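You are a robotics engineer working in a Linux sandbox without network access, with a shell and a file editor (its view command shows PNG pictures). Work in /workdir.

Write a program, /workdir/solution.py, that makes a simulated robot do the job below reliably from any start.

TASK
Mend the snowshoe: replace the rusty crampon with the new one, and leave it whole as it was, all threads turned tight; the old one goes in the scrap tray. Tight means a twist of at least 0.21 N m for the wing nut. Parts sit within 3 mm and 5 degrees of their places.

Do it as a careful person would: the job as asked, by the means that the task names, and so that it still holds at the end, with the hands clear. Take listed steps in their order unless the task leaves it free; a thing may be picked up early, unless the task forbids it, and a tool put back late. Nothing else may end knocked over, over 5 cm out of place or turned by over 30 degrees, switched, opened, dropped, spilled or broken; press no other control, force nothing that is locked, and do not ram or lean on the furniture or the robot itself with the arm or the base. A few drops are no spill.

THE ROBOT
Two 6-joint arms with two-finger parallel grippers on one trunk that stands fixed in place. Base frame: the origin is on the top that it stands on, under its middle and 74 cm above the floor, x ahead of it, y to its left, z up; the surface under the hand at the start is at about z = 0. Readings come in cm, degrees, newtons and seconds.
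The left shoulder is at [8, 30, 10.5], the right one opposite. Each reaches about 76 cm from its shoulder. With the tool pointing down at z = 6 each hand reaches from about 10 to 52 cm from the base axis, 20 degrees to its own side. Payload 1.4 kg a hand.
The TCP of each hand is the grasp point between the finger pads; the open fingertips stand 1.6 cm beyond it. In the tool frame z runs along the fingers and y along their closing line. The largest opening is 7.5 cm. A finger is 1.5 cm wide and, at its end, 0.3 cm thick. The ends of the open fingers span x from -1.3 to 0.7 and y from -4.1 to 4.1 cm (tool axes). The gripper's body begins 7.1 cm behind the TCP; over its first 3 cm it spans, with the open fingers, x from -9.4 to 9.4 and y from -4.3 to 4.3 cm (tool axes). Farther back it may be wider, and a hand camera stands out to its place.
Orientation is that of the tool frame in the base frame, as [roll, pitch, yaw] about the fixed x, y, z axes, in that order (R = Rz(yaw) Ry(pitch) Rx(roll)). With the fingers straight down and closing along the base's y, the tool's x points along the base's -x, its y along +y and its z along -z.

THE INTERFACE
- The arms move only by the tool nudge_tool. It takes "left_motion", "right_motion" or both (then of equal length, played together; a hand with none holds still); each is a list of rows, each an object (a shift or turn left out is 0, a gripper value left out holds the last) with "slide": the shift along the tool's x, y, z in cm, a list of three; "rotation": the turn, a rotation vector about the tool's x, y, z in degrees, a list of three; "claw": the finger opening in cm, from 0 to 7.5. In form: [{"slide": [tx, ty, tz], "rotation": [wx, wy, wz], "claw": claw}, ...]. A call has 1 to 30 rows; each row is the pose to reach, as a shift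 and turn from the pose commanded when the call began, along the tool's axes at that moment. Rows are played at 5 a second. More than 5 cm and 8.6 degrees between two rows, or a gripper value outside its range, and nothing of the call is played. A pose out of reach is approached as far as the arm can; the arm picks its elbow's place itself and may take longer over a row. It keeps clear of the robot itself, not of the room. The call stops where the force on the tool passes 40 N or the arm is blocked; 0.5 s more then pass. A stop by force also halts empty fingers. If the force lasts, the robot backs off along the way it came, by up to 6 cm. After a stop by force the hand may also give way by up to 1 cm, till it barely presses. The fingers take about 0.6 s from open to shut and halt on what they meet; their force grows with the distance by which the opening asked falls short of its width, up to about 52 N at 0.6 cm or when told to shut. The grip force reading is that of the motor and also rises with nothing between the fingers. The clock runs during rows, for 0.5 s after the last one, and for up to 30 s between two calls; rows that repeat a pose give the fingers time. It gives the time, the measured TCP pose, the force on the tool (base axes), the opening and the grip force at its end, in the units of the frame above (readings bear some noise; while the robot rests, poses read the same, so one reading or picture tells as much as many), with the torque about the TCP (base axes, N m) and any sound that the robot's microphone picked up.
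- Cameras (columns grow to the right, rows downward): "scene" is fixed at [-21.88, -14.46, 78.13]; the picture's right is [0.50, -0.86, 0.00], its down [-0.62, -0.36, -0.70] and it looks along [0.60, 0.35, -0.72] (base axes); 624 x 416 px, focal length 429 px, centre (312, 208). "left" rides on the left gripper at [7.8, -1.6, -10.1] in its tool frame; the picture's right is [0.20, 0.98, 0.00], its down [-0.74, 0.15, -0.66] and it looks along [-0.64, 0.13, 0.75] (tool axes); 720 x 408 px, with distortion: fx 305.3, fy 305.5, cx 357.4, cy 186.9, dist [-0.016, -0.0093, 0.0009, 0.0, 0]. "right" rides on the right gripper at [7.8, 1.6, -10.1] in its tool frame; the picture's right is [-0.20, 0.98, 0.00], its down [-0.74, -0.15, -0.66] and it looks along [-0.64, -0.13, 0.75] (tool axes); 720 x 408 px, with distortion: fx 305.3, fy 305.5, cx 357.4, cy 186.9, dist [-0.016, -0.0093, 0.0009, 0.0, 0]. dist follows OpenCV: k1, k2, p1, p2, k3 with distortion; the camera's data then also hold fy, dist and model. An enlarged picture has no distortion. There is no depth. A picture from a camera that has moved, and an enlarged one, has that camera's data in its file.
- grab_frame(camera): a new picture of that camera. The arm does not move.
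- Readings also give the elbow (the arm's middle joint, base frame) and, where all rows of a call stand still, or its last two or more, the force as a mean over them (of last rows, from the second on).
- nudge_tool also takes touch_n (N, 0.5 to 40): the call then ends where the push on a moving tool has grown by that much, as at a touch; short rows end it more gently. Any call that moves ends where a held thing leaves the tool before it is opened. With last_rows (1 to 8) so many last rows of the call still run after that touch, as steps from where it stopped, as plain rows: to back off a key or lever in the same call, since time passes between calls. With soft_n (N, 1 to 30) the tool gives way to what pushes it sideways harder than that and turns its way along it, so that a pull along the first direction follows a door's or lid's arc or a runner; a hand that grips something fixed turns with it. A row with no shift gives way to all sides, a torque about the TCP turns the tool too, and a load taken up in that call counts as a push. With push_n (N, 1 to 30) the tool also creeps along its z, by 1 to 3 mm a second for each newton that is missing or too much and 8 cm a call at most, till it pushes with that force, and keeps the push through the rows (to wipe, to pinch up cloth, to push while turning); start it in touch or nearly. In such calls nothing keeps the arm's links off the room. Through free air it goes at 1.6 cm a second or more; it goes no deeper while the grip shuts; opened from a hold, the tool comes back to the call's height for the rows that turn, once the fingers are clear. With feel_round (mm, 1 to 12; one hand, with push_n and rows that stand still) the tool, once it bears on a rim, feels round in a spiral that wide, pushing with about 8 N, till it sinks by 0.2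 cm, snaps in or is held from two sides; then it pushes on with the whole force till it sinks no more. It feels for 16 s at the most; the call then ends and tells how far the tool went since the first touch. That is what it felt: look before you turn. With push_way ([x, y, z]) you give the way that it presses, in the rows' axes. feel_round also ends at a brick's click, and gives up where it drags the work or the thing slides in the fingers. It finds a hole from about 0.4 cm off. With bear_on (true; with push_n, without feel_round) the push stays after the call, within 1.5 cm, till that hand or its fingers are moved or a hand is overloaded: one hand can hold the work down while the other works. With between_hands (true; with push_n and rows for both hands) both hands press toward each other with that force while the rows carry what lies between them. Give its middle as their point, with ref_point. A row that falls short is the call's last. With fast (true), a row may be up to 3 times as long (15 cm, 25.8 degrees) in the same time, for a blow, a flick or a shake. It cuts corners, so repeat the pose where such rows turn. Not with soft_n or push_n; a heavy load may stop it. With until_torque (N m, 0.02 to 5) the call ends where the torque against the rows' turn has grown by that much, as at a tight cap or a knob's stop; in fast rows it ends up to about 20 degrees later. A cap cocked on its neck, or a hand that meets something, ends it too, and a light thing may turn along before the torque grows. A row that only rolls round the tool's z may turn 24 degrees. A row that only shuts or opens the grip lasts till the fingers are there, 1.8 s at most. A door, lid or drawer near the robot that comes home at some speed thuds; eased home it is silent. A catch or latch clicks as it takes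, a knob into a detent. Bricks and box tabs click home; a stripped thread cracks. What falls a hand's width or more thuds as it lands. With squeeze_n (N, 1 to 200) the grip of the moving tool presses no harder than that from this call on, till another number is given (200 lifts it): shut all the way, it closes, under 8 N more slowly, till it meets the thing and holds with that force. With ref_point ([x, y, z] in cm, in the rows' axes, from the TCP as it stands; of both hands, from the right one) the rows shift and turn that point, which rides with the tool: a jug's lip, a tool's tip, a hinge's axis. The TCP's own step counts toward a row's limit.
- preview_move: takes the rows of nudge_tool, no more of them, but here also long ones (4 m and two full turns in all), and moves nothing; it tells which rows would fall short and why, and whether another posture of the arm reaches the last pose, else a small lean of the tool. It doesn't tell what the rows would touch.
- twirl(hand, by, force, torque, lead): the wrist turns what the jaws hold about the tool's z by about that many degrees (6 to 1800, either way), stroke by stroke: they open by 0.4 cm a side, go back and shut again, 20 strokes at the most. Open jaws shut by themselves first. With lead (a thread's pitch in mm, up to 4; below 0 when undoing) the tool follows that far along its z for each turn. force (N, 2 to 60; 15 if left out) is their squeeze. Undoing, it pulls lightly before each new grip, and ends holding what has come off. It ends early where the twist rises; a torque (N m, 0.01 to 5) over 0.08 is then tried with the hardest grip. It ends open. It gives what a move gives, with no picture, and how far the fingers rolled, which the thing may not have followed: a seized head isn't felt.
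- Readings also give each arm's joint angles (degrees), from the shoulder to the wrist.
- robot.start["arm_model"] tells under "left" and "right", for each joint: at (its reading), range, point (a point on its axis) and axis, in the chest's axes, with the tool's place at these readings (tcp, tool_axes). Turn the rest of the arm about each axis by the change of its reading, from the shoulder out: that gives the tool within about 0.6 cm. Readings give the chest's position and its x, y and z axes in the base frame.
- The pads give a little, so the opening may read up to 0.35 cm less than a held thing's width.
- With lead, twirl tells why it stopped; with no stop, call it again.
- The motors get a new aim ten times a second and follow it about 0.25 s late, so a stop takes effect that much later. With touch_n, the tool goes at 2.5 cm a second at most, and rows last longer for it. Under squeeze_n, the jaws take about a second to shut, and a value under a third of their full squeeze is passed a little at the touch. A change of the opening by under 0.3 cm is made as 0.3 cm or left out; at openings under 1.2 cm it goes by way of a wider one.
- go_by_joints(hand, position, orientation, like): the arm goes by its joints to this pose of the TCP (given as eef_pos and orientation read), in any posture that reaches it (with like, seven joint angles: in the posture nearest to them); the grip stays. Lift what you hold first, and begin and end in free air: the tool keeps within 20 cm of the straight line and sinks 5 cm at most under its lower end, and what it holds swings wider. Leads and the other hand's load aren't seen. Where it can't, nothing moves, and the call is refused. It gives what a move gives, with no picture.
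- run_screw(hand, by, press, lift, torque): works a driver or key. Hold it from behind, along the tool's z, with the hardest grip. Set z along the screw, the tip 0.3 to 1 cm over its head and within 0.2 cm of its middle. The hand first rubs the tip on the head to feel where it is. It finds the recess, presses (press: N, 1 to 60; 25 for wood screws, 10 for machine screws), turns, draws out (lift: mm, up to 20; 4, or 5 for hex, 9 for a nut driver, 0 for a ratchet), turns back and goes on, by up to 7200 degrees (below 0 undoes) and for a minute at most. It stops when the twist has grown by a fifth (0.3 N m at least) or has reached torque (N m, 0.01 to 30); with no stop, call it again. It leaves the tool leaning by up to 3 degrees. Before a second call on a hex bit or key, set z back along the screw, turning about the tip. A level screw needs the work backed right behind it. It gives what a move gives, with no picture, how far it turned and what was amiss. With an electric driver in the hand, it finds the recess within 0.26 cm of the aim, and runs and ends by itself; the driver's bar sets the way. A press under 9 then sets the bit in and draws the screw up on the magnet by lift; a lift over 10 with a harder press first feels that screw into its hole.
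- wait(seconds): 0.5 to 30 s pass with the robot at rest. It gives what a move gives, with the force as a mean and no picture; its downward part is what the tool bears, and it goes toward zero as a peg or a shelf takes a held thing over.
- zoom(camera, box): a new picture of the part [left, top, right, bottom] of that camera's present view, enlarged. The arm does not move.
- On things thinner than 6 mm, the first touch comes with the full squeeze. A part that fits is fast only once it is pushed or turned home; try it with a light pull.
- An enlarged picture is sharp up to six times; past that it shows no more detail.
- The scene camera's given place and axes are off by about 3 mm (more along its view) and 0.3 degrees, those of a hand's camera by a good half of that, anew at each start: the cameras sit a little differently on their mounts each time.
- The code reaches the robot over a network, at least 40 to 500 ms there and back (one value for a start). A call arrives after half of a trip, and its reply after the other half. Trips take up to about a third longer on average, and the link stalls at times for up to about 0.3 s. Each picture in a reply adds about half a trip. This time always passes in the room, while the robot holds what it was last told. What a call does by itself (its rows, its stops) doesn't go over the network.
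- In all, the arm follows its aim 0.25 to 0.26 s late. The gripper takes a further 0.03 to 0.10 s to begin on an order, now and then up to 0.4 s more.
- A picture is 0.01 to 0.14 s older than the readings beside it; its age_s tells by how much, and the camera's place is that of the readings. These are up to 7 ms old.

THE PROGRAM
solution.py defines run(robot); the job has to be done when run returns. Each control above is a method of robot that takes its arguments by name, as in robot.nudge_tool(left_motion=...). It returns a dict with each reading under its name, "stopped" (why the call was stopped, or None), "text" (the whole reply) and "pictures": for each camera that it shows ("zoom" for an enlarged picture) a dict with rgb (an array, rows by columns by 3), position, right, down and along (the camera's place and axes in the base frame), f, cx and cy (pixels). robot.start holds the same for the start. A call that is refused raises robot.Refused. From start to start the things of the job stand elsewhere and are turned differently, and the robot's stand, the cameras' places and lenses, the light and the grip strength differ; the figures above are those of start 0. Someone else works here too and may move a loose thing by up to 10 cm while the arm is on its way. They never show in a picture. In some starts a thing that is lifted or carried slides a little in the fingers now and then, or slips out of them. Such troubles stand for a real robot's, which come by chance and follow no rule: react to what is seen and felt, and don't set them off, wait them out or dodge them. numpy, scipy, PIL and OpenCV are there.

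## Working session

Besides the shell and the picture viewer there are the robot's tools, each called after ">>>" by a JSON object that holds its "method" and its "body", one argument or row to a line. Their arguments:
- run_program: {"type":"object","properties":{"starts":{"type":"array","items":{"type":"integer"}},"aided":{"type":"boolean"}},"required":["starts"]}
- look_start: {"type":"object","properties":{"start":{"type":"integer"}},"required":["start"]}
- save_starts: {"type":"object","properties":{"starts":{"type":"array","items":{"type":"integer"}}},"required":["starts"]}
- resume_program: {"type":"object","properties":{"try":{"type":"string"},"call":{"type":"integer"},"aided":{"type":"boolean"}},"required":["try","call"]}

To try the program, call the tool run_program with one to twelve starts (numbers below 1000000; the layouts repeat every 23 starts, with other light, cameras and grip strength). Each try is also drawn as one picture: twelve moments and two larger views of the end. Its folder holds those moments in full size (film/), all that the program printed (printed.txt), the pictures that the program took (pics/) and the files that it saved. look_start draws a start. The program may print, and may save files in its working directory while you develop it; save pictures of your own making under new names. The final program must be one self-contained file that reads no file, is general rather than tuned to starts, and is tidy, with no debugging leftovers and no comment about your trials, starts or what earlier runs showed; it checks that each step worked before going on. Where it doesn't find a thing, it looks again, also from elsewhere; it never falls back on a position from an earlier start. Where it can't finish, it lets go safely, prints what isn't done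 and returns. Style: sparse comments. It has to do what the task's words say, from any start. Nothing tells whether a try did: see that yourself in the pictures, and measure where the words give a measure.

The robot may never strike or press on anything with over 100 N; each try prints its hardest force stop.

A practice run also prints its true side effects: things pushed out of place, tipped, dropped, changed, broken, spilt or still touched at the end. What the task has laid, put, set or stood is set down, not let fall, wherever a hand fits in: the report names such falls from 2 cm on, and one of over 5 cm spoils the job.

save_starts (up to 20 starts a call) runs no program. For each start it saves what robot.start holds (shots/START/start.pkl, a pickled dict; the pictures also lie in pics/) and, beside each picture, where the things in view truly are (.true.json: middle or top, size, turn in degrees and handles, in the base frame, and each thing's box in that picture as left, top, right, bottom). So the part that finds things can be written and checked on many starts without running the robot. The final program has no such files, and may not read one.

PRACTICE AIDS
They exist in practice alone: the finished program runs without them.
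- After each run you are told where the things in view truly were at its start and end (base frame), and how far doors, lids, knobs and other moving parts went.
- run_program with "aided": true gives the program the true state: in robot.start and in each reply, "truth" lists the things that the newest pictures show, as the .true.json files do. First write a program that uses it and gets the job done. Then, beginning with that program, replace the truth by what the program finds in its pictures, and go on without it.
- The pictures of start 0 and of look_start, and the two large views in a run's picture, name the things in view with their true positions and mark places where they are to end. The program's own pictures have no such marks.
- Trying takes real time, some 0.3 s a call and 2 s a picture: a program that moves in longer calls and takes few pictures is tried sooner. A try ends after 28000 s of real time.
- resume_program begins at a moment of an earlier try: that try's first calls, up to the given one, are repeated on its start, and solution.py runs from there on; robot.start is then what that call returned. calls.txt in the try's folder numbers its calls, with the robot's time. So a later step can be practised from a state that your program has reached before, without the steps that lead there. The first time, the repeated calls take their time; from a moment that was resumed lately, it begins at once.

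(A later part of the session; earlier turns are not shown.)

>>> {"method": "run_program", "body": {
  "starts": [253,257,259,265,266,272,275,255,256,258,260,261]
}}

```text
start 253: the program ran to its end; ended at 401 s after 247 calls; force stops 0; side effects: none; picture: runs/023_start253/film.png
truly, at the start (base frame, cm): crampon middle [21.0, -9.7, 1.1], turned -108.0 degrees; clamp bar middle [30.7, 11.7, 9.3], turned -135.0 degrees; wing nut middle [33.2, 14.1, 9.9], turned -135.0 degrees; wing nut middle [28.3, 9.3, 9.9], turned -135.0 degrees; rusty crampon middle [30.8, 11.7, 8.9], turned -135.0 degrees; scrap top [63.9, 35.7, 0.4], turned -122.0 degrees; snowshoe middle [34.6, 15.4, 6.0], turned -135.0 degrees; scrap tray middle [63.9, 35.7, 1.6], turned -122.0 degrees; leaflet middle [56.2, -0.8, 13.3], turned -131.0 degrees; leaflet middle [73.3, -23.8, 13.3], turned 45.0 degrees; long tube middle [71.1, -53.5, 8.3], turned 45.0 degrees
truly, at the end (base frame, cm): crampon middle [21.0, -9.7, 1.1], turned -108.0 degrees; clamp bar middle [44.1, 25.4, 8.4], turned -134.0 degrees; wing nut middle [34.7, 19.9, 8.5], turned 176.0 degrees; wing nut middle [38.9, 15.8, 8.5], turned 170.0 degrees; rusty crampon middle [7.1, 10.0, 1.1], turned 163.0 degrees; scrap top [63.9, 35.7, 0.4], turned -122.0 degrees; snowshoe middle [34.1, 15.1, 6.0], turned -135.0 degrees
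Trying again: a place is out of reach of the left arm.
Trying again: a place is out of reach of the left arm.
Trying again: a place is out of reach of the left arm.
Trying again: a place is out of reach of the left arm.
Stopped: a place is out of reach of the left arm. Not done: scrap the rusty crampon, fit the new crampon, fit the clamp bar, tighten the front wing nut, tighten the rear wing nut.

start 257: the program ran to its end; ended at 1029 s after 536 calls; force stops 0; side effects: none; picture: runs/023_start257/film.png
truly, at the start (base frame, cm): crampon middle [27.2, -26.8, 1.1], turned -63.0 degrees; clamp bar middle [33.5, 10.0, 9.3], turned -90.0 degrees; wing nut middle [33.5, 13.4, 9.9], turned -90.0 degrees; wing nut middle [33.5, 6.6, 9.9], turned -90.0 degrees; rusty crampon middle [33.5, 10.0, 8.9], turned -90.0 degrees; scrap top [35.1, 49.5, 0.4], turned -120.0 degrees; snowshoe middle [33.5, 15.4, 6.0], turned -90.0 degrees; leaflet middle [57.2, 25.6, 13.3], turned -94.0 degrees; scrap tray middle [35.1, 49.5, 1.6], turned -120.0 degrees
truly, at the end (base frame, cm): crampon middle [33.5, 10.2, 8.9], turned -89.0 degrees; clamp bar middle [33.5, 10.3, 9.3], turned -88.0 degrees; wing nut middle [33.5, 13.6, 9.9], turned 149.0 degrees; wing nut middle [33.6, 6.8, 9.9], turned 142.0 degrees; rusty crampon middle [34.9, 49.6, 1.5], turned 62.0 degrees; scrap top [35.1, 49.5, 0.4], turned -120.0 degrees; scrap tray middle [35.1, 49.5, 1.6], turned -120.0 degrees; snowshoe middle [33.5, 15.6, 6.0], turned -89.0 degrees; leaflet middle [57.2, 25.6, 13.3], turned -94.0 degrees
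The snowshoe is mended.

start 259: the program ran to its end; ended at 1103 s after 556 calls; force stops 0; side effects: none; picture: runs/023_start259/film.png
truly, at the start (base frame, cm): crampon middle [15.8, -16.1, 1.1], turned 55.0 degrees; clamp bar middle [23.7, 4.6, 9.3], turned -135.0 degrees; wing nut middle [26.1, 7.0, 9.9], turned -135.0 degrees; wing nut middle [21.3, 2.2, 9.9], turned -135.0 degrees; rusty crampon middle [23.7, 4.6, 8.9], turned -135.0 degrees; scrap top [56.0, 32.3, 0.4], turned -148.0 degrees; scrap tray middle [56.0, 32.3, 1.6], turned -148.0 degrees; snowshoe middle [27.5, 8.4, 6.0], turned -135.0 degrees; leaflet middle [44.4, -18.0, 13.3], turned -128.0 degrees; long tube middle [64.1, -60.5, 8.3], turned 45.0 degrees
truly, at the end (base frame, cm): crampon middle [23.2, 4.2, 8.9], turned -134.0 degrees; clamp bar middle [23.3, 4.2, 9.3], turned -134.0 degrees; wing nut middle [25.7, 6.6, 9.9], turned 130.0 degrees; wing nut middle [21.0, 1.7, 9.9], turned 122.0 degrees; rusty crampon middle [56.5, 32.5, 1.5], turned 44.0 degrees; scrap top [56.0, 32.3, 0.4], turned -148.0 degrees; leaflet middle [44.4, -18.0, 13.3], turned -128.0 degrees; scrap tray middle [56.0, 32.3, 1.6], turned -148.0 degrees; snowshoe middle [27.1, 8.0, 6.0], turned -134.0 degrees; long tube middle [64.1, -60.5, 8.3], turned 45.0 degrees
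The snowshoe is mended.

start 265: the program ran to its end; ended at 1304 s after 578 calls; force stops 0; side effects: none; picture: runs/023_start265/film.png
truly, at the start (base frame, cm): crampon middle [9.0, -14.5, 1.1], turned 84.0 degrees; clamp bar middle [27.2, 8.1, 9.3], turned -135.0 degrees; wing nut middle [29.6, 10.5, 9.9], turned -135.0 degrees; wing nut middle [24.8, 5.7, 9.9], turned -135.0 degrees; rusty crampon middle [27.2, 8.1, 8.9], turned -135.0 degrees; scrap top [60.4, 35.0, 0.4], turned -140.0 degrees; snowshoe middle [31.1, 11.9, 6.0], turned -135.0 degrees; scrap tray middle [60.4, 35.0, 1.6], turned -140.0 degrees; leaflet middle [69.7, -27.3, 13.3], turned 45.0 degrees; leaflet middle [58.0, 0.9, 13.3], turned -130.0 degrees; long tube middle [67.6, -57.0, 8.3], turned 45.0 degrees
truly, at the end (base frame, cm): crampon middle [27.0, 7.9, 8.9], turned -134.0 degrees; clamp bar middle [27.0, 8.0, 9.3], turned -134.0 degrees; wing nut middle [29.4, 10.3, 9.9], turned 143.0 degrees; wing nut middle [24.6, 5.4, 9.9], turned 132.0 degrees; rusty crampon middle [61.3, 34.8, 1.5], turned 65.0 degrees; scrap top [60.4, 35.0, 0.4], turned -140.0 degrees; snowshoe middle [30.8, 11.7, 6.0], turned -134.0 degrees; scrap tray middle [60.4, 35.0, 1.6], turned -140.0 degrees
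Trying again: the left arm was stopped on its way: stopped in row 19 (left hand): the arm was blocked; the commanded pose is now the measured one.
The snowshoe is mended.

start 266: the program ran to its end; ended at 570 s after 301 calls; force stops 0; side effects: none; picture: runs/023_start266/film.png
truly, at the start (base frame, cm): crampon middle [14.9, -0.4, 1.1], turned 72.0 degrees; clamp bar middle [30.7, 18.7, 9.3], turned -135.0 degrees; wing nut middle [33.2, 21.2, 9.9], turned -135.0 degrees; wing nut middle [28.3, 16.3, 9.9], turned -135.0 degrees; rusty crampon middle [30.8, 18.7, 8.9], turned -135.0 degrees; snowshoe middle [34.6, 22.5, 6.0], turned -135.0 degrees; scrap tray middle [59.0, 46.0, 1.6], turned -123.0 degrees; leaflet middle [46.6, -3.2, 13.3], turned -121.0 degrees; long tube middle [71.1, -46.4, 8.3], turned 45.0 degrees; leaflet middle [73.3, -16.7, 13.3], turned 45.0 degrees
truly, at the end (base frame, cm): crampon middle [25.0, -1.9, 1.1], turned 176.0 degrees; clamp bar middle [44.4, 32.7, 8.3], turned -135.0 degrees; wing nut middle [35.3, 27.3, 8.5], turned -168.0 degrees; wing nut middle [39.3, 23.4, 8.5], turned -173.0 degrees; rusty crampon middle [60.0, 46.2, 1.5], turned 83.0 degrees; scrap top [59.0, 46.0, 0.4], turned -123.0 degrees; snowshoe middle [34.5, 22.6, 6.0], turned -135.0 degrees; scrap tray middle [59.0, 46.0, 1.6], turned -123.0 degrees
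Trying again: the new crampon left the fingers.
Trying again: the new crampon is not where it was.
Trying again: the new crampon is out of reach.
Trying again: the new crampon is out of reach.
Stopped: the new crampon is out of reach. Not done: fit the new crampon, fit the clamp bar, tighten the front wing nut, tighten the rear wing nut.

start 272: the program ran to its end; ended at 452 s after 278 calls; force stops 0; side effects: sn crampon old was dropped, not set down; picture: runs/023_start272/film.png
truly, at the start (base frame, cm): crampon middle [14.9, 4.5, 1.1], turned -167.0 degrees; clamp bar middle [30.7, 18.7, 9.3], turned -135.0 degrees; wing nut middle [33.2, 21.2, 9.9], turned -135.0 degrees; wing nut middle [28.3, 16.3, 9.9], turned -135.0 degrees; rusty crampon middle [30.8, 18.7, 8.9], turned -135.0 degrees; snowshoe middle [34.6, 22.5, 6.0], turned -135.0 degrees; leaflet middle [44.3, -3.6, 13.3], turned -125.0 degrees; scrap tray middle [62.0, 44.3, 1.6], turned -165.0 degrees; leaflet middle [73.3, -16.7, 13.3], turned 45.0 degrees; long tube middle [75.8, -51.1, 8.3], turned 45.0 degrees
truly, at the end (base frame, cm): crampon middle [14.9, 4.5, 1.1], turned -167.0 degrees; clamp bar middle [44.3, 32.9, 8.3], turned -135.0 degrees; wing nut middle [35.3, 27.3, 8.5], turned -170.0 degrees; wing nut middle [39.2, 23.4, 8.5], turned -174.0 degrees; rusty crampon middle [51.4, 33.1, 1.6], turned 86.0 degrees; scrap top [63.4, 45.1, 0.4], turned -162.0 degrees; snowshoe middle [34.5, 22.4, 6.0], turned -135.0 degrees; scrap tray middle [63.4, 45.1, 1.6], turned -162.0 degrees
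Trying again: the scrap tray is not where it was.
Trying again: the scrap tray is not where it was.
Trying again: the scrap tray is not where it was.
Trying again: the scrap tray is not where it was.
Stopped: the rusty crampon left the fingers. Not done: scrap the rusty crampon, fit the new crampon, fit the clamp bar, tighten the front wing nut, tighten the rear wing nut.

start 275: the program ran to its end; ended at 1120 s after 550 calls; force stops 0; side effects: none; picture: runs/023_start275/film.png
truly, at the start (base frame, cm): crampon middle [31.2, -13.9, 1.1], turned -19.0 degrees; clamp bar middle [33.5, 10.0, 9.3], turned -90.0 degrees; wing nut middle [33.5, 13.4, 9.9], turned -90.0 degrees; wing nut middle [33.5, 6.6, 9.9], turned -90.0 degrees; rusty crampon middle [33.5, 10.0, 8.9], turned -90.0 degrees; scrap top [30.2, 51.9, 0.4], turned -108.0 degrees; snowshoe middle [33.5, 15.4, 6.0], turned -90.0 degrees; leaflet middle [59.1, 27.2, 13.3], turned -88.0 degrees; scrap tray middle [30.2, 51.9, 1.6], turned -108.0 degrees
truly, at the end (base frame, cm): crampon middle [33.5, 10.5, 8.9], turned -90.0 degrees; clamp bar middle [33.4, 10.5, 9.3], turned -89.0 degrees; wing nut middle [33.5, 13.8, 9.9], turned 150.0 degrees; wing nut middle [33.6, 7.0, 9.9], turned 141.0 degrees; rusty crampon middle [30.2, 52.1, 1.5], turned 72.0 degrees; scrap top [30.2, 51.9, 0.4], turned -108.0 degrees; scrap tray middle [30.2, 51.9, 1.6], turned -108.0 degrees; snowshoe middle [33.5, 15.8, 6.0], turned -89.0 degrees; leaflet middle [59.1, 27.2, 13.3], turned -88.0 degrees
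Trying again: the new crampon is not where it was.
The snowshoe is mended.

start 255: the program ran to its end; ended at 539 s after 297 calls; force stops 0; side effects: none; picture: runs/023_start255/film.png
truly, at the start (base frame, cm): crampon middle [42.1, -17.7, 1.1], turned 178.0 degrees; clamp bar middle [33.5, 10.0, 9.3], turned -90.0 degrees; wing nut middle [33.5, 13.4, 9.9], turned -90.0 degrees; wing nut middle [33.5, 6.6, 9.9], turned -90.0 degrees; rusty crampon middle [33.5, 10.0, 8.9], turned -90.0 degrees; scrap top [34.9, 53.4, 0.4], turned -109.0 degrees; snowshoe middle [33.5, 15.4, 6.0], turned -90.0 degrees; leaflet middle [61.6, 26.5, 13.3], turned -92.0 degrees; scrap tray middle [34.9, 53.4, 1.6], turned -109.0 degrees
truly, at the end (base frame, cm): crampon middle [15.2, 7.3, 1.1], turned -104.0 degrees; clamp bar middle [33.6, 29.3, 8.4], turned -89.0 degrees; wing nut middle [30.5, 19.0, 8.5], turned 168.0 degrees; wing nut middle [36.1, 19.1, 8.5], turned 172.0 degrees; rusty crampon middle [34.9, 53.4, 1.5], turned 71.0 degrees; scrap top [34.9, 53.4, 0.4], turned -109.0 degrees; scrap tray middle [34.9, 53.4, 1.6], turned -109.0 degrees; snowshoe middle [33.4, 15.0, 6.0], turned -90.0 degrees; leaflet middle [61.6, 26.5, 13.3], turned -92.0 degrees
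Trying again: the scrap tray is not where it was.
Trying again: the snowshoe is not where it was.
Trying again: the left arm has no clear way.
Trying again: the left arm has no clear way.
Trying again: the left arm has no clear way.
Stopped: the left arm has no clear way. Not done: fit the new crampon, fit the clamp bar, tighten the front wing nut, tighten the rear wing nut.

start 256: the program ran to its end; ended at 429 s after 270 calls; force stops 0; side effects: none; picture: runs/023_start256/film.png
truly, at the start (base frame, cm): crampon middle [39.3, -15.0, 1.1], turned 159.0 degrees; clamp bar middle [33.5, 20.0, 9.3], turned -90.0 degrees; wing nut middle [33.5, 23.4, 9.9], turned -90.0 degrees; wing nut middle [33.5, 16.6, 9.9], turned -90.0 degrees; rusty crampon middle [33.5, 20.0, 8.9], turned -90.0 degrees; scrap top [35.3, 59.6, 0.4], turned -69.0 degrees; snowshoe middle [33.5, 25.4, 6.0], turned -90.0 degrees; leaflet middle [60.3, 29.8, 13.3], turned -84.0 degrees; scrap tray middle [35.3, 59.6, 1.6], turned -69.0 degrees
truly, at the end (base frame, cm): crampon middle [39.3, -15.0, 1.1], turned 159.0 degrees; clamp bar middle [33.4, 38.9, 8.4], turned -90.0 degrees; wing nut middle [30.5, 28.8, 8.5], turned -167.0 degrees; wing nut middle [36.2, 28.8, 8.5], turned -167.0 degrees; rusty crampon middle [16.3, 19.5, 1.1], turned -100.0 degrees; scrap top [35.3, 59.6, 0.4], turned -69.0 degrees; scrap tray middle [35.3, 59.6, 1.6], turned -69.0 degrees; snowshoe middle [33.4, 24.9, 6.0], turned -90.0 degrees; leaflet middle [60.3, 29.8, 13.3], turned -84.0 degrees
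Trying again: a place is out of reach of the left arm.
Trying again: a place is out of reach of the left arm.
Trying again: a place is out of reach of the left arm.
Trying again: a place is out of reach of the left arm.
Stopped: a place is out of reach of the left arm. Not done: scrap the rusty crampon, fit the new crampon, fit the clamp bar, tighten the front wing nut, tighten the rear wing nut.

start 258: the program ran to its end; ended at 1178 s after 549 calls; force stops 0; side effects: none; picture: runs/023_start258/film.png
truly, at the start (base frame, cm): clamp bar middle [33.5, 20.0, 9.3], turned -90.0 degrees; wing nut middle [33.5, 23.4, 9.9], turned -90.0 degrees; wing nut middle [33.5, 16.6, 9.9], turned -90.0 degrees; rusty crampon middle [33.5, 20.0, 8.9], turned -90.0 degrees; scrap top [30.1, 62.6, 0.4], turned -106.0 degrees; snowshoe middle [33.5, 25.4, 6.0], turned -90.0 degrees; leaflet middle [58.6, 30.8, 13.3], turned -80.0 degrees; scrap tray middle [30.1, 62.6, 1.6], turned -106.0 degrees
truly, at the end (base frame, cm): crampon middle [33.3, 19.9, 8.9], turned -90.0 degrees; clamp bar middle [33.3, 20.0, 9.3], turned -90.0 degrees; wing nut middle [33.4, 23.3, 9.9], turned 166.0 degrees; wing nut middle [33.4, 16.5, 9.9], turned 146.0 degrees; rusty crampon middle [30.5, 64.0, 1.5], turned 75.0 degrees; scrap top [30.1, 62.6, 0.4], turned -106.0 degrees; scrap tray middle [30.1, 62.6, 1.6], turned -106.0 degrees; snowshoe middle [33.4, 25.3, 6.0], turned -90.0 degrees; leaflet middle [58.6, 30.8, 13.3], turned -80.0 degrees
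The snowshoe is mended.

start 260: the program ran to its end; ended at 1278 s after 550 calls; force stops 0; side effects: none; picture: runs/023_start260/film.png
truly, at the start (base frame, cm): crampon middle [21.0, -13.9, 1.1], turned 168.0 degrees; clamp bar middle [30.7, 11.7, 9.3], turned -135.0 degrees; wing nut middle [33.2, 14.1, 9.9], turned -135.0 degrees; wing nut middle [28.3, 9.3, 9.9], turned -135.0 degrees; rusty crampon middle [30.8, 11.7, 8.9], turned -135.0 degrees; scrap top [60.7, 43.4, 0.4], turned -169.0 degrees; snowshoe middle [34.6, 15.4, 6.0], turned -135.0 degrees; scrap tray middle [60.7, 43.4, 1.6], turned -169.0 degrees; leaflet middle [55.4, 0.9, 13.3], turned -147.0 degrees; leaflet middle [73.3, -23.8, 13.3], turned 45.0 degrees; long tube middle [71.1, -53.5, 8.3], turned 45.0 degrees
truly, at the end (base frame, cm): crampon middle [30.6, 11.4, 8.9], turned -134.0 degrees; clamp bar middle [30.5, 11.5, 9.3], turned -134.0 degrees; wing nut middle [32.9, 13.9, 9.9], turned 151.0 degrees; wing nut middle [28.2, 9.0, 9.9], turned 141.0 degrees; rusty crampon middle [61.8, 43.7, 1.5], turned 11.0 degrees; scrap top [60.7, 43.4, 0.4], turned -169.0 degrees; snowshoe middle [34.4, 15.2, 6.0], turned -134.0 degrees; scrap tray middle [60.7, 43.4, 1.6], turned -169.0 degrees
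The snowshoe is mended.

start 261: the program ran to its end; ended at 602 s after 296 calls; force stops 0; side effects: none; picture: runs/023_start261/film.png
truly, at the start (base frame, cm): crampon middle [15.3, -4.2, 1.1], turned -157.0 degrees; clamp bar middle [27.2, 15.2, 9.3], turned -135.0 degrees; wing nut middle [29.6, 17.6, 9.9], turned -135.0 degrees; wing nut middle [24.8, 12.8, 9.9], turned -135.0 degrees; rusty crampon middle [27.2, 15.2, 8.9], turned -135.0 degrees; scrap top [48.1, 50.2, 0.4], turned -151.0 degrees; snowshoe middle [31.1, 19.0, 6.0], turned -135.0 degrees; scrap tray middle [48.1, 50.2, 1.6], turned -151.0 degrees; leaflet middle [59.2, 5.0, 13.3], turned -136.0 degrees; leaflet middle [69.7, -20.2, 13.3], turned 45.0 degrees; long tube middle [67.6, -49.9, 8.3], turned 45.0 degrees
truly, at the end (base frame, cm): crampon middle [15.3, -4.2, 1.1], turned -157.0 degrees; clamp bar middle [41.0, 29.4, 8.3], turned -134.0 degrees; wing nut middle [31.6, 23.9, 8.5], turned -179.0 degrees; wing nut middle [35.5, 20.5, 8.5], turned 128.0 degrees; rusty crampon middle [31.1, 14.7, 8.9], turned -135.0 degrees; scrap top [48.1, 50.2, 0.4], turned -151.0 degrees; scrap tray middle [48.1, 50.2, 1.6], turned -151.0 degrees; snowshoe middle [30.9, 19.0, 6.0], turned -135.0 degrees
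Trying again: the rusty crampon left the fingers.
Trying again: the rusty crampon is not where it was.
Trying again: the rusty crampon is not where it was.
Trying again: the rusty crampon is not where it was.
Stopped: the rusty crampon is not where it was. Not done: scrap the rusty crampon, fit the new crampon, fit the clamp bar, tighten the front wing nut, tighten the rear wing nut.
```

```bash
cd /workdir && cat lg.sh; for s in 253 256 272 255; do echo == $s; grep -n '!!' runs/023_start$s/log.txt | head -20; done; grep -n -A40 ' scrap rusty' runs/023_start253/log.txt | cut -c1-220 | head -60
```

```text
#!/bin/bash
# lg.sh run from to [pattern]
awk -v a=$2 -v b=$3 '$1+0>=a && $1+0<=b' /workdir/runs/$1/log.txt | grep -E "${4:-.}" | sed -E 's/ +/ /g; s/ left \[.*//; s/\[ /\[/g; s/ t=[0-9.]+//; s/ g=[0-9.]+//' | cut -c1-${W:-150}
== 253
400: 227    !! not registered
428: 238     !! travel Unfinished('a place is out of reach of the left arm')
429: 238    !! see_tray Unfinished('a place is out of reach of the left arm')
430: 238   !! scrap Unfinished('a place is out of reach of the left arm')
431: 238  !! remove_crampon Unfinished('a place is out of reach of the left arm')
438: 238     !! travel Unfinished('a place is out of reach of the left arm')
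439: 238    !! see_tray Unfinished('a place is out of reach of the left arm')
440: 238   !! scrap Unfinished('a place is out of reach of the left arm')
441: 238  !! remove_crampon Unfinished('a place is out of reach of the left arm')
448: 238     !! travel Unfinished('a place is out of reach of the left arm')
449: 238    !! see_tray Unfinished('a place is out of reach of the left arm')
450: 238   !! scrap Unfinished('a place is out of reach of the left arm')
451: 238  !! remove_crampon Unfinished('a place is out of reach of the left arm')
458: 238     !! travel Unfinished('a place is out of reach of the left arm')
459: 238    !! see_tray Unfinished('a place is out of reach of the left arm')
460: 238   !! scrap Unfinished('a place is out of reach of the left arm')
461: 238  !! remove_crampon Unfinished('a place is out of reach of the left arm')
468: 238     !! travel Unfinished('a place is out of reach of the left arm')
469: 238    !! see_tray Unfinished('a place is out of reach of the left arm')
470: 238   !! scrap Unfinished('a place is out of reach of the left arm')
== 256
425: 247    !! not registered
432: 251    !! not registered
460: 262     !! travel Unfinished('a place is out of reach of the left arm')
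461: 262    !! see_tray Unfinished('a place is out of reach of the left arm')
462: 262   !! scrap Unfinished('a place is out of reach of the left arm')
463: 262  !! remove_crampon Unfinished('a place is out of reach of the left arm')
470: 262     !! travel Unfinished('a place is out of reach of the left arm')
471: 262    !! see_tray Unfinished('a place is out of reach of the left arm')
472: 262   !! scrap Unfinished('a place is out of reach of the left arm')
473: 262  !! remove_crampon Unfinished('a place is out of reach of the left arm')
480: 262     !! travel Unfinished('a place is out of reach of the left arm')
481: 262    !! see_tray Unfinished('a place is out of reach of the left arm')
482: 262   !! scrap Unfinished('a place is out of reach of the left arm')
483: 262  !! remove_crampon Unfinished('a place is out of reach of the left arm')
490: 262     !! travel Unfinished('a place is out of reach of the left arm')
491: 262    !! see_tray Unfinished('a place is out of reach of the left arm')
492: 262   !! scrap Unfinished('a place is out of reach of the left arm')
493: 262  !! remove_crampon Unfinished('a place is out of reach of the left arm')
500: 262     !! travel Unfinished('a place is out of reach of the left arm')
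501: 262    !! see_tray Unfinished('a place is out of reach of the left arm')
== 272
403: 232    !! not registered
410: 236    !! not registered
442: 249     !! see_on_table Lost('the scrap tray is not where it was')
443: 249    !! see_tray Lost('the scrap tray is not where it was')
444: 249   !! scrap Lost('the scrap tray is not where it was')
445: 249  !! remove_crampon Lost('the scrap tray is not where it was')
477: 258     !! see_on_table Lost('the scrap tray is not where it was')
478: 258    !! see_tray Lost('the scrap tray is not where it was')
479: 258   !! scrap Lost('the scrap tray is not where it was')
480: 258  !! remove_crampon Lost('the scrap tray is not where it was')
496: 263     !! see_on_table Lost('the scrap tray is not where it was')
497: 263    !! see_tray Lost('the scrap tray is not where it was')
498: 263   !! scrap Lost('the scrap tray is not where it was')
499: 263  !! remove_crampon Lost('the scrap tray is not where it was')
515: 268     !! see_on_table Lost('the scrap tray is not where it was')
516: 268    !! see_tray Lost('the scrap tray is not where it was')
517: 268   !! scrap Lost('the scrap tray is not where it was')
518: 268  !! remove_crampon Lost('the scrap tray is not where it was')
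548: 276     !! travel Lost('the rusty crampon left the fingers')
549: 276    !! see_tray Lost('the rusty crampon left the fingers')
== 255
396: 226    !! not registered
403: 230    !! not registered
435: 243     !! see_on_table Lost('the scrap tray is not where it was')
436: 243    !! see_tray Lost('the scrap tray is not where it was')
437: 243   !! scrap Lost('the scrap tray is not where it was')
438: 243  !! remove_crampon Lost('the scrap tray is not where it was')
516: 272   !! not registered
517: 272   !! thread_on Lost('the snowshoe is not where it was')
518: 272  !! mount Lost('the snowshoe is not where it was')
534: 278    !! travel Unfinished('the left arm has no clear way')
535: 278   !! overlook Unfinished('the left arm has no clear way')
536: 278  !! locate Unfinished('the left arm has no clear way')
547: 281    !! travel Unfinished('the left arm has no clear way')
548: 281   !! overlook Unfinished('the left arm has no clear way')
549: 281  !! locate Unfinished('the left arm has no clear way')
560: 284    !! travel Unfinished('the left arm has no clear way')
561: 284   !! overlook Unfinished('the left arm has no clear way')
562: 284  !! locate Unfinished('the left arm has no clear way')
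573: 287    !! travel Unfinished('the left arm has no clear way')
574: 287   !! overlook Unfinished('the left arm has no clear way')
425: 238  scrap rusty crampon
426- 238   see_tray
427- 238    travel
428- 238     !! travel Unfinished('a place is out of reach of the left arm')
429- 238    !! see_tray Unfinished('a place is out of reach of the left arm')
430- 238   !! scrap Unfinished('a place is out of reach of the left arm')
431- 238  !! remove_crampon Unfinished('a place is out of reach of the left arm')
432- 238 lift -0.39
433- 238 lift right -1.21
434- 238 remove_crampon
435: 238  scrap rusty crampon
436- 238   see_tray
437- 238    travel
438- 238     !! travel Unfinished('a place is out of reach of the left arm')
439- 238    !! see_tray Unfinished('a place is out of reach of the left arm')
440- 238   !! scrap Unfinished('a place is out of reach of the left arm')
441- 238  !! remove_crampon Unfinished('a place is out of reach of the left arm')
442- 238 lift -0.39
443- 238 lift right -1.21
444- 238 remove_crampon
445: 238  scrap rusty crampon
446- 238   see_tray
447- 238    travel
448- 238     !! travel Unfinished('a place is out of reach of the left arm')
449- 238    !! see_tray Unfinished('a place is out of reach of the left arm')
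450- 238   !! scrap Unfinished('a place is out of reach of the left arm')
451- 238  !! remove_crampon Unfinished('a place is out of reach of the left arm')
452- 238 lift -0.39
453- 238 lift right -1.21
454- 238 remove_crampon
455: 238  scrap rusty crampon
456- 238   see_tray
457- 238    travel
458- 238     !! travel Unfinished('a place is out of reach of the left arm')
459- 238    !! see_tray Unfinished('a place is out of reach of the left arm')
460- 238   !! scrap Unfinished('a place is out of reach of the left arm')
461- 238  !! remove_crampon Unfinished('a place is out of reach of the left arm')
462- 238 lift -0.39
463- 238 lift right -1.21
464- 238 remove_crampon
465: 238  scrap rusty crampon
466- 238   see_tray
467- 238    travel
468- 238     !! travel Unfinished('a place is out of reach of the left arm')
469- 238    !! see_tray Unfinished('a place is out of reach of the left arm')
470- 238   !! scrap Unfinished('a place is out of reach of the left arm')
471- 238  !! remove_crampon Unfinished('a place is out of reach of the left arm')
472- 238 clear_hand
473- 238  lift -0.39
474- 238  lay_on_table rusty crampon
475- 238   travel
476- 238    route 18 2.4
477- 239    . l 17 at [ 17.22 -15.44  -1.94] -64 lag [-0.1  -0.02  0.16  0.22  0.38  0.61] t=382.4 F=[0.6, -1.4, 0.6] T=[0.05, 0.02, -0.02] gap=5.35 g=52.3 roll=-96.2  
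478- 240   in hand 0.97 [-0.07  0.   -0.01 -0.01  0.19  0.15] -> [ 17.25 -15.51  -3.69  -0.16  -0.14 -64.19]
479- 240   set_down rusty crampon 0
480- 241    . l 20 at [ 17.15 -15.56  -2.76] -64 lag [-0.09  0.12 -0.21  0.51  0.35  0.36] t=387.1 F=[0.8, 1.0, -1.4] T=[0.01, 0.03, -0.03] gap=5.35 g=51.8 roll=-96.6  
481- 242    . l 16 at [ 17.34 -15.36  -3.66] -65 lag [0. 0. 0. 0. 0. 0.] t=388.3 F=[1.4, -0.7, -0.8] T=[0.0, 0.06, -0.05] gap=0.0 g=23.8 roll=-97.7 stopped in row 4 (left hand): the held thing left the tool; the commande
482- 242    release rusty crampon
483- 243     . l 1 at [ 17.3  -15.34  -3.67] -65 lag [ 0.05  0.01 -0.01  0.03  0.09  0.1 ] t=389.5 F=[0.3, 0.4, 0.1] T=[0.0, -0.01, 0.0] gap=6.26 g=0.0 roll=-97.7  
484- 243    lift 5
```

```bash
cd /workdir && cat src/f_find.py src/d_view.py lib.py
```

```text
# ---------------------------------------------------------------- finding things

TABLE_AREA = ((0, 75), (-45, 78))
Pattern = namedtuple('Pattern', 'body colour inside outside cell yaws')


def border(half_x, half_y, z, step):
    points = grid(np.linspace(-half_x, half_x, round(2 * half_x / step) + 1),
                  np.linspace(-half_y, half_y, round(2 * half_y / step) + 1), [z])
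    return points[(np.abs(points[:, :2]) > (half_x - 1e-6, half_y - 1e-6)).any(1)]


def frame_points(scale):
    ends = zip(FRAME_LOOP, np.roll(FRAME_LOOP, 1, 0))
    points = np.vstack([np.linspace(a, b, int(norm(b - a) / 1.5) + 1, endpoint=False) for a, b in ends])
    return (points - (-5.5, 0, 0)) * (1 + scale / 21, 1 + scale / 6.6, 1) + (-5.5, 0, 0)


def leaflet_points(xs, shares):
    return np.array([(x, -9.65 + 13.45 * max(share, 0) + 30 * min(share, 0), 26.5 * max(share, 0))
                     for x in xs for share in shares])


SHOE_PATTERN = Pattern(SHOE, BLUE, frame_points(0), np.vstack([frame_points(-2.5), frame_points(2.5)])[::2], 0.5,
                       np.arange(0, 360, 3))
TRAY_PATTERN = Pattern(TRAY, RED, np.vstack([border(7.3, 5.3, 3, 2), grid(span(5, 2.5), span(3, 3), [1.5])]),
                       border(10, 8, 3, 2), 0.5, np.arange(0, 180, 6))
NEW_PATTERN = Pattern(NEW, GREY, grid(span(4.5, 1.5), span(1.8, 1.8), [0.5]), border(7.2, 4.5, 0.5, 1.5), 0.5,
                      np.arange(0, 180, 9))
OLD_PATTERN = NEW_PATTERN._replace(body=OLD, colour=RUST)
BAR_PATTERN = Pattern(BAR, YELLOW, grid(span(4.2, 0.7), span(0.7, 0.7), [0.5]), border(5.6, 2.1, 0.5, 0.7), 0.25,
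                      np.arange(0, 180, 6))
NUT_PATTERN = Pattern(NUT, GREY, grid(span(1.2, 0.3), [0], [1.0, 2.0]), border(2.4, 1.8, 0, 0.6), 0.25,
                      np.arange(0, 180, 15))
LEAFLET_PATTERN = Pattern(LEAFLET, GREY, leaflet_points(span(19.5, 3.9), np.linspace(0.05, 0.95, 7)),
                          np.vstack([leaflet_points((-23, 23), np.linspace(0.05, 0.95, 14)),
                                     leaflet_points(span(20, 2.5), (-0.06, 1.07))]), 1.0, np.arange(-180, 0, 3))


def tinted(view, colour):
    red_green, green_blue, brightness = np.moveaxis(view.look, 2, 0)
    if colour == BLUE:
        return (red_green < -0.25) & (brightness > -0.7)
    if colour == RED:
        return (red_green > 0.65) & (green_blue < 0.4)
    if colour == RUST:
        return (red_green > 0.32) & (red_green < 0.8) & (green_blue < 0.55)
    if colour == YELLOW:
        return (green_blue > 0.85) & (red_green < 0.45)
    return (np.abs(red_green) < 0.14) & (green_blue < 0.27) & (brightness > -0.3)


def depth_map(view, things, step=4):
    """How far the nearest of the things is at or next to each pixel."""
    columns, rows = (np.arange(step / 2, size, step) for size in view.size)
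    depth = cast(view.frame[:3, 3], view.rays(grid(rows, columns)[:, ::-1]), things)[0]
    depth = np.minimum(depth, 999).reshape(len(rows), len(columns)).astype(np.float32)
    return cv2.resize(cv2.erode(depth, np.ones((3, 3))), tuple(view.size), interpolation=cv2.INTER_NEAREST)


def spots(views, pattern, z, things, area=TABLE_AREA, count=4):
    """The poses at height z where a pattern's colour fits the views best, with their scores, best first."""
    points = np.vstack([pattern.inside, pattern.outside])
    sizes = np.array([len(pattern.inside), len(pattern.outside)])
    weights = np.repeat((0.5, -0.5) / sizes, sizes).astype(np.float32)
    pad = int(np.linalg.norm(points[:, :2], axis=1).max() / pattern.cell) + 2
    xs, ys = (np.arange(low - pad * pattern.cell, high + pad * pattern.cell, pattern.cell) for low, high in area)
    levels, level_of = np.unique(np.round(points[:, 2] * 2) / 2, return_inverse=True)
    cells = grid(z + levels, xs, ys)[:, [1, 2, 0]].reshape(-1, len(ys), 3)
    votes, voters = np.zeros((2, *cells.shape[:2]), np.float32)
    for view in views:
        pixels, ways = view.project(cells), cells - view.frame[:3, 3]
        matching = pick(cv2.GaussianBlur(tinted(view, pattern.colour).astype(np.float32), (0, 0), 1.0), pixels)
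        free = pick(depth_map(view, things + view.arms), pixels) > np.linalg.norm(ways, axis=-1) - 2
        free |= (matching > 0.5) & (pattern.colour != GREY)
        free &= view.shows(pixels) & (ways @ view.frame[:3, 2] > 1)
        votes += free * (2 * matching - 1)
        voters += free
    maps = (votes / np.maximum(voters, 1)).reshape(len(levels), len(xs), len(ys))
    scores = np.zeros((len(pattern.yaws), len(xs) - 2 * pad, len(ys) - 2 * pad), np.float32)
    for score, yaw in zip(scores, pattern.yaws):
        offsets = np.round(apply(flat(0, 0, 0, yaw), points)[:, :2] / pattern.cell).astype(int) + pad
        for (i, j), level, weight in zip(offsets, level_of, weights):
            score += weight * maps[level, i:i + score.shape[0], j:j + score.shape[1]]
    found = []
    for _ in range(count):
        k, i, j = np.unravel_index(scores.argmax(), scores.shape)
        found.append((flat(xs[i + pad], ys[j + pad], z, pattern.yaws[k]), float(scores[k, i, j])))
        similar = np.abs(wrap(pattern.yaws - pattern.yaws[k])) < 40
        scores[similar, max(i - 6, 0):i + 7, max(j - 6, 0):j + 7] = -1
    return found


def area_around(frame, reach=14):
    return np.add.outer(frame[:2, 3], (-reach, reach))


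def box_around(view, points, margin=1.3):
    """A box of the picture's own shape that holds the points."""
    pixels = np.clip(view.project(points), 0, view.size)
    half = view.size / 2 * np.clip((np.ptp(pixels, axis=0) * margin / view.size).max(), 0.17, 1)
    middle = np.clip((pixels.min(0) + pixels.max(0)) / 2, half, view.size - half)
    return np.r_[middle - half, middle + half].round().astype(int).tolist()


def fit_lying(view, body, guess, things, reach, slack):
    """Fits the edges of a thing that lies level, from a rough pose. A new crampon is tried both ways round."""
    alone, pixel = [(body, pose())], distance(guess, view.frame) / view.f
    step = max(3 * pixel, reach / 10)
    steps = grid(span(reach, step), span(reach, step), [0], [0], [0], span(9, 3))
    seen = fit(view, alone, catch(view, alone, guess, steps, step / pixel, things, WOOD), slack, things, WOOD, (12, 8, 5, 3))
    if body is NEW:
        other = fit(view, alone, seen.frame @ flat(0, 0, 0, 180), slack, things, WOOD, (8, 5, 3))
        return best(seen, other)
    return seen


# ---------------------------------------------------------------- pictures

class View:
    """An undistorted picture with its camera's pose."""

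    def __init__(self, picture):
        self.f, self.centre = picture['f'], np.array([picture['cx'], picture['cy']], float)
        self.rgb = picture['rgb']
        if 'dist' in picture:
            given = np.array([[self.f, 0, picture['cx']], [0, picture['fy'], picture['cy']], [0, 0, 1]])
            plain = np.array([[self.f, 0, picture['cx']], [0, self.f, picture['cy']], [0, 0, 1]])
            self.rgb = cv2.undistort(self.rgb, given, np.array(picture['dist'], float), None, plain)
        axes = np.column_stack([picture['right'], picture['down'], picture['along']])
        self.frame = pose(picture['position'], Rotation.from_matrix(axes).as_matrix())
        self.size = np.array(self.rgb.shape[1::-1])
        logs = np.log(cv2.GaussianBlur(self.rgb.astype(np.float32), (0, 0), 0.8) + 14)
        red, green, blue = np.moveaxis(logs, 2, 0)
        self.look = np.dstack([red - green, green - blue, 0.5 * (logs.mean(2) - np.log(115))]).astype(np.float32)

    def project(self, points):
        local = (np.asarray(points, float) - self.frame[:3, 3]) @ self.frame[:3, :3]
        return self.centre + self.f * local[..., :2] / np.maximum(local[..., 2:], 0.1)

    def rays(self, pixels):
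        plane = (np.asarray(pixels, float) - self.centre) / self.f
        return unit(np.concatenate([plane, np.ones_like(plane[..., :1])], -1)) @ self.frame[:3, :3].T

    def on_level(self, pixels, z):
        rays = self.rays(pixels)
        return self.frame[:3, 3] + rays * (z - self.frame[2, 3]) / np.minimum(rays[..., 2:], -1e-3)

    def shows(self, pixels, margin=0):
        return np.all((pixels >= margin) & (pixels <= self.size - 1 - margin), axis=-1)


def take_view(robot, camera, box=None):
    if box is None:
        return View(robot.grab_frame(camera=camera)['pictures'][camera])
    return View(robot.zoom(camera=camera, box=box)['pictures']['zoom'])


def pick(image, pixels):
    return cv2.remap(image, pixels[..., 0].astype(np.float32), pixels[..., 1].astype(np.float32),
                     cv2.INTER_LINEAR, borderMode=cv2.BORDER_REPLICATE)


class Outline:
    """The edges of some things as a view should show them, with the contrast expected across each."""

    def __init__(self, view, things, others=(), ground=ANY, anywhere=False):
        eye = view.frame[:3, 3]
        points, tangents, weights, inner = [], [], [], []
        for body, frame in things:
            s = body.samples
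            to_eye = apply(inv(frame), eye) - s[:, :3]
            front_a, front_b = (s[:, 6:9] * to_eye).sum(1) > 0, (s[:, 9:12] * to_eye).sum(1) > 0
            s = s[np.where(s[:, 12] > 0, front_a | front_b, front_a != front_b)]
            points.append(apply(frame, s[:, :3]))
            tangents.append(s[:, 3:6] @ frame[:3, :3].T)
            inner.append(s[:, 13].astype(int))
            weights.append(s[:, 14])
        points, tangents, weights, inner = map(np.concatenate, (points, tangents, weights, inner))
        pixels = view.project(points)
        distance = np.linalg.norm(points - eye, axis=1)
        scene = [*things, *others]
        along = (view.project(points + 0.01 * tangents) - pixels) * distance[:, None] / (0.01 * view.f)
        weights = weights * np.minimum(np.linalg.norm(along, axis=1), 1)
        normals = unit(along[:, ::-1] * (1, -1))
        keep = (view.shows(pixels, 4) | anywhere) & ((points - eye) @ view.frame[:3, 2] > 1)
        keep[keep] = cast(eye, unit(points[keep] - eye), scene)[0] > distance[keep] - 0.04
        points, pixels, normals, weights, inner = (v[keep] for v in (points, pixels, normals, weights, inner))
        (depth_a, colour_a, face_a), (depth_b, colour_b, face_b) = (
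            cast(eye, view.rays(pixels + side * normals), scene) for side in (-1.5, 1.5))
        colour_a[np.isinf(depth_a)] = colour_b[np.isinf(depth_b)] = ground
        colour_b = np.where(inner >= 0, inner, colour_b)
        known = (colour_a > CHROME) & (colour_b > CHROME) & (colour_a != colour_b)
        alike = (colour_a == colour_b) & (inner < 0)
        weights = weights * np.where(alike, 0.4 * ((face_a * face_b).sum(1) < 0.85), 1)
        contrast = unit(LOOKS[colour_b] - LOOKS[colour_a]) * known[:, None]
        keep = weights > 0.05
        self.points, self.pixels, self.normals, self.weights, self.contrast, self.known, self.alike = (
            v[keep] for v in (points, pixels, normals, weights, contrast, known, alike))

    def strength(self, steps):
        """How well colour steps (edge, ..., 3) across the edges agree with what is expected, from 0 to 1."""
        shape = (-1,) + (1,) * (steps.ndim - 2)
        size = np.linalg.norm(steps, axis=-1)
        signed = (steps * self.contrast.reshape(*shape, 3)).sum(-1)
        value = np.where(self.known.reshape(shape), np.maximum(1.4 * signed - 0.4 * size, 0), size)
        return value / (value + 0.15)


def search(view, outline, moves, blur):
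    """Scores the outline after each of the rigid moves; blur is the slack in pixels."""
    soft = cv2.GaussianBlur(view.look, (0, 0), blur)
    gx, gy = (cv2.Sobel(soft, cv2.CV_32F, *order) * blur / 3.2 for order in ((1, 0), (0, 1)))
    scores = []
    for chunk in np.array_split(np.asarray(moves), len(moves) // 400 + 1):
        points = np.einsum('mij,nj->nmi', chunk[:, :3, :3], outline.points) + chunk[:, :3, 3]
        pixels = view.project(points)
        nx, ny = outline.normals.T[:, :, None, None]
        dx, dy = pick(gx, pixels), pick(gy, pixels)
        value = outline.strength(dx * nx + dy * ny) - 0.7 * outline.strength(dy * nx - dx * ny)
        scores.append(outline.weights @ (value * view.shows(pixels)) / outline.weights.sum())
    return np.concatenate(scores)


def edge_profiles(view, outline, reach):
    """Edge strength along each normal, at its local peaks, and the offsets of those peaks in pixels."""
    offsets = np.arange(-reach - 3, reach + 4.0)
    line = outline.pixels[:, None] + offsets[:, None] * outline.normals[:, None]
    side = outline.normals[:, None, ::-1] * (1, -1)
    values = sum(pick(view.look, line + k * side) for k in (-1.5, 0, 1.5)) / 3
    value = outline.strength(0.5 * (values[:, 3:-1] + values[:, 4:] - values[:, 1:-3] - values[:, :-4]))
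    value *= view.shows(line[:, 2:-2], 2)
    before, here, after = value[:, :-2], value[:, 1:-1], value[:, 2:]
    peak = (here > before) & (here >= after)
    shift = 0.5 * (before - after) / np.minimum(before - 2 * here + after, -1e-6)
    return here * peak, offsets[3:-3] + shift * peak


Fit = namedtuple('Fit', 'frame share spread')


def best(*fits):
    return max(fits, key=lambda found: found.share)


def fit(view, parts, frame, slack, others=(), ground=ANY, reaches=(10, 5, 3)):
    """Refines the pose of a rigid group of parts by their edges.

    slack gives the prior's spread along and about the group's own axes. Returns the pose, the share of edges
    that were found where it puts them, and the pose's covariance.
    """
    prior, stiffness = frame, np.diag(1 / np.square(slack))
    for reach in reaches:
        outline = Outline(view, [(body, frame @ place) for body, place in parts], others, ground)
        counted = outline.weights * ~outline.alike
        if counted.sum() < 8:
            return Fit(prior, 0.0, np.linalg.inv(stiffness))
        local = apply(inv(frame), outline.points)
        slopes = np.transpose([((view.project(apply(frame @ nudge(step * 0.01), local)) - outline.pixels)
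                                * outline.normals).sum(1) / 0.01 for step in np.eye(6)])
        peaks, offsets = edge_profiles(view, outline, reach)
        away = inv(prior) @ frame
        away = np.r_[away[:3, 3], turn_vector(away)]
        step = np.zeros(6)
        for width in np.geomspace(reach * 0.6, max(0.8, reach * 0.2), 8):
            miss = offsets - (slopes @ step)[:, None]
            pull = peaks ** 2 * np.exp(-0.5 * (miss / width) ** 2)
            pull /= pull.sum(1, keepdims=True) + 0.03
            weights = 0.25 * outline.weights * pull.sum(1)
            target = (pull * offsets).sum(1) / np.maximum(pull.sum(1), 1e-9)
            spread = np.linalg.inv(slopes.T @ (slopes * weights[:, None]) + stiffness)
            step = spread @ (slopes.T @ (weights * target) - stiffness @ away)
        frame = frame @ nudge(step)
    found = (peaks * (np.abs(offsets - (slopes @ step)[:, None]) < 1.5)).max(1) > 0.25
    return Fit(frame, float(counted @ found / counted.sum()), spread)


def catch(view, parts, frame, steps, blur, others=(), ground=ANY):
    """The best of some steps (along and about the group's own axes) from a rough pose."""
    outline = Outline(view, [(body, frame @ place) for body, place in parts], others, ground)
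    if len(outline.points) < 8:
        return frame
    moved = np.tile(np.eye(4), (len(steps), 1, 1))
    moved[:, :3, :3], moved[:, :3, 3] = turn(steps[:, 3:]), steps[:, :3]
    return frame @ moved[search(view, outline, frame @ moved @ inv(frame), blur).argmax()]
import glob
exec(''.join(open(f).read() for f in sorted(glob.glob('/workdir/src/*.py')) if not f.endswith('z_run.py')))
import json,pickle,time
from dev import load,save
np.set_printoptions(precision=2,suppress=True,linewidth=170)
def toolpose(r,h='left'):
    return pose(r[h+'_eef_pos'],Rotation.from_euler('xyz',r[h+'_orientation'],degrees=True).as_matrix())
def truth(i):
    t={}
    for c in ('scene','left','right'):
        for o in json.load(open(f'/workdir/shots/{i}/pics/000_{c}.true.json'))['things']:
            if 'centre' in o and o['centre'] not in [q['centre'] for q in t.get(o['name'],[])]: t.setdefault(o['name'],[]).append(o)
    return t
def trueS(i):
    t=truth(i); o=t['snowshoe'][0]; return flat(*o['centre'][:2],7.8,o['yaw'])@pose((5.42,0,0))
def start(i): return pickle.load(open(f'/workdir/shots/{i}/start.pkl','rb'))
def overlay(view,things,others=(),k=1,ground=ANY,im=None,col=None):
    o=Outline(view,things,others,ground)
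    if im is None: im=cv2.resize(view.rgb,None,fx=k,fy=k,interpolation=cv2.INTER_CUBIC)
    for p,kn,al in zip(o.pixels,o.known,o.alike):
        q=(p+0.5)*k-0.5
        cv2.circle(im,(int(q[0]*16),int(q[1]*16)),14,col or ((0,255,0) if kn else (255,0,255) if al else (0,255,255)),-1,cv2.LINE_AA,4)
    return im
def states(run):
    f=open(f'/workdir/runs/{run}/states.pkl','rb'); out={}
    while True:
        try: s=pickle.load(f); out[s['call']]=s
        except EOFError: return out
def getview(run,call,st=None):
    from PIL import Image
    fs=sorted(glob.glob(f'/workdir/runs/{run}/pics/*_zoom.json'),key=lambda f:int(f.split('/')[-1].split('_')[0]))
    ss=states(run); f=fs[ss[call].get('index',sorted(ss).index(call))]
    j=json.load(open(f))
    j['rgb']=np.array(Image.open(f[:-4]+'png').convert('RGB'))
    v=View(j); v.given=v.frame
    if st is not None: v.frame,v.tool=st['frame'],st['tool']
    return v
BODY={'rusty crampon':OLD,'new crampon':NEW,'clamp bar':BAR,'wing nut':NUT,'scrap tray':TRAY,'leaflet':LEAFLET}
def things_of(st):
    S=st['shoe']
    return [(SHOE,S)]+[(STUD,S@pose((x,0,0))) for x in STUDS]+[(BODY[n],st['tool']@p if a else p) for n,p,a in st['parts'] if p is not None]
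def show(run,*calls,k=1,cols=2,out='/workdir/v/a.png',plain=False):
    ss=states(run); ims=[]
    for c in calls:
        st=ss.get(c); v=getview(run,c,st)
        ims.append(overlay(v,things_of(st),fingers(st['gap'],st['tool']),k) if st and not plain else cv2.resize(v.rgb,None,fx=k,fy=k))
    save(out,*ims,cols=cols)
class Bot: pass
def survey_data(run):
    D=pickle.load(open(f'/workdir/runs/{run}/survey.pkl','rb')); r=Bot(); r.start=D['start']; J=Job(r); out=[]
    for d in D['data']:
        F=d['frame']
        v=View(dict(f=d['f'],cx=d['centre'][0],cy=d['centre'][1],rgb=cv2.imdecode(d['png'],1),right=F[:3,0],down=F[:3,1],along=F[:3,2],position=F[:3,3]))
        v.tool,v.tag,v.eye,v.arms=d['tool'],d['tag'],d['eye'],d['arms']; out.append(v)
    return J,{k:np.array(x) for k,x in D['truth'].items() if k!='key'},out
def restore(J,v):
    for A in (J.left,J.right):
        s=v.arms[A.side]; A.reply,A.error,A.spread,A.mount=s['reply'],s['error'].copy(),s['spread'].copy(),s['mount']
    return {'left':J.left,'right':J.right,None:None}[v.eye]
def prepared(run):
    J,T,vs=survey_data(run)
    v0=View(J.robot.start['pictures']['scene']); v0.arms=[(MAST,pose())]+J.left.shape()+J.right.shape(); v0.tag,v0.eye='start',None
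    V={'start':v0}
    for v in vs:
        e=restore(J,v); v.state=v.arms
        v.arms=sum([fingers(A.gap,v.tool) if A is e else A.shape() for A in (J.left,J.right)],[])
        V[(v.eye[0]+' ' if v.eye else '')+v.tag]=v
    return J,T,V
def raw(run,call):
    """The picture of a call, by the order of calls.txt."""
    from PIL import Image
    kinds=[l.split()[-1] for l in open(f'/workdir/runs/{run}/calls.txt') if l.strip()]
    n=kinds[:call].count('zoom')-1
    fs=sorted(glob.glob(f'/workdir/runs/{run}/pics/*_zoom.png'),key=lambda f:int(f.split('/')[-1].split('_')[0]))
    return np.array(Image.open(fs[n]).convert('RGB'))
```

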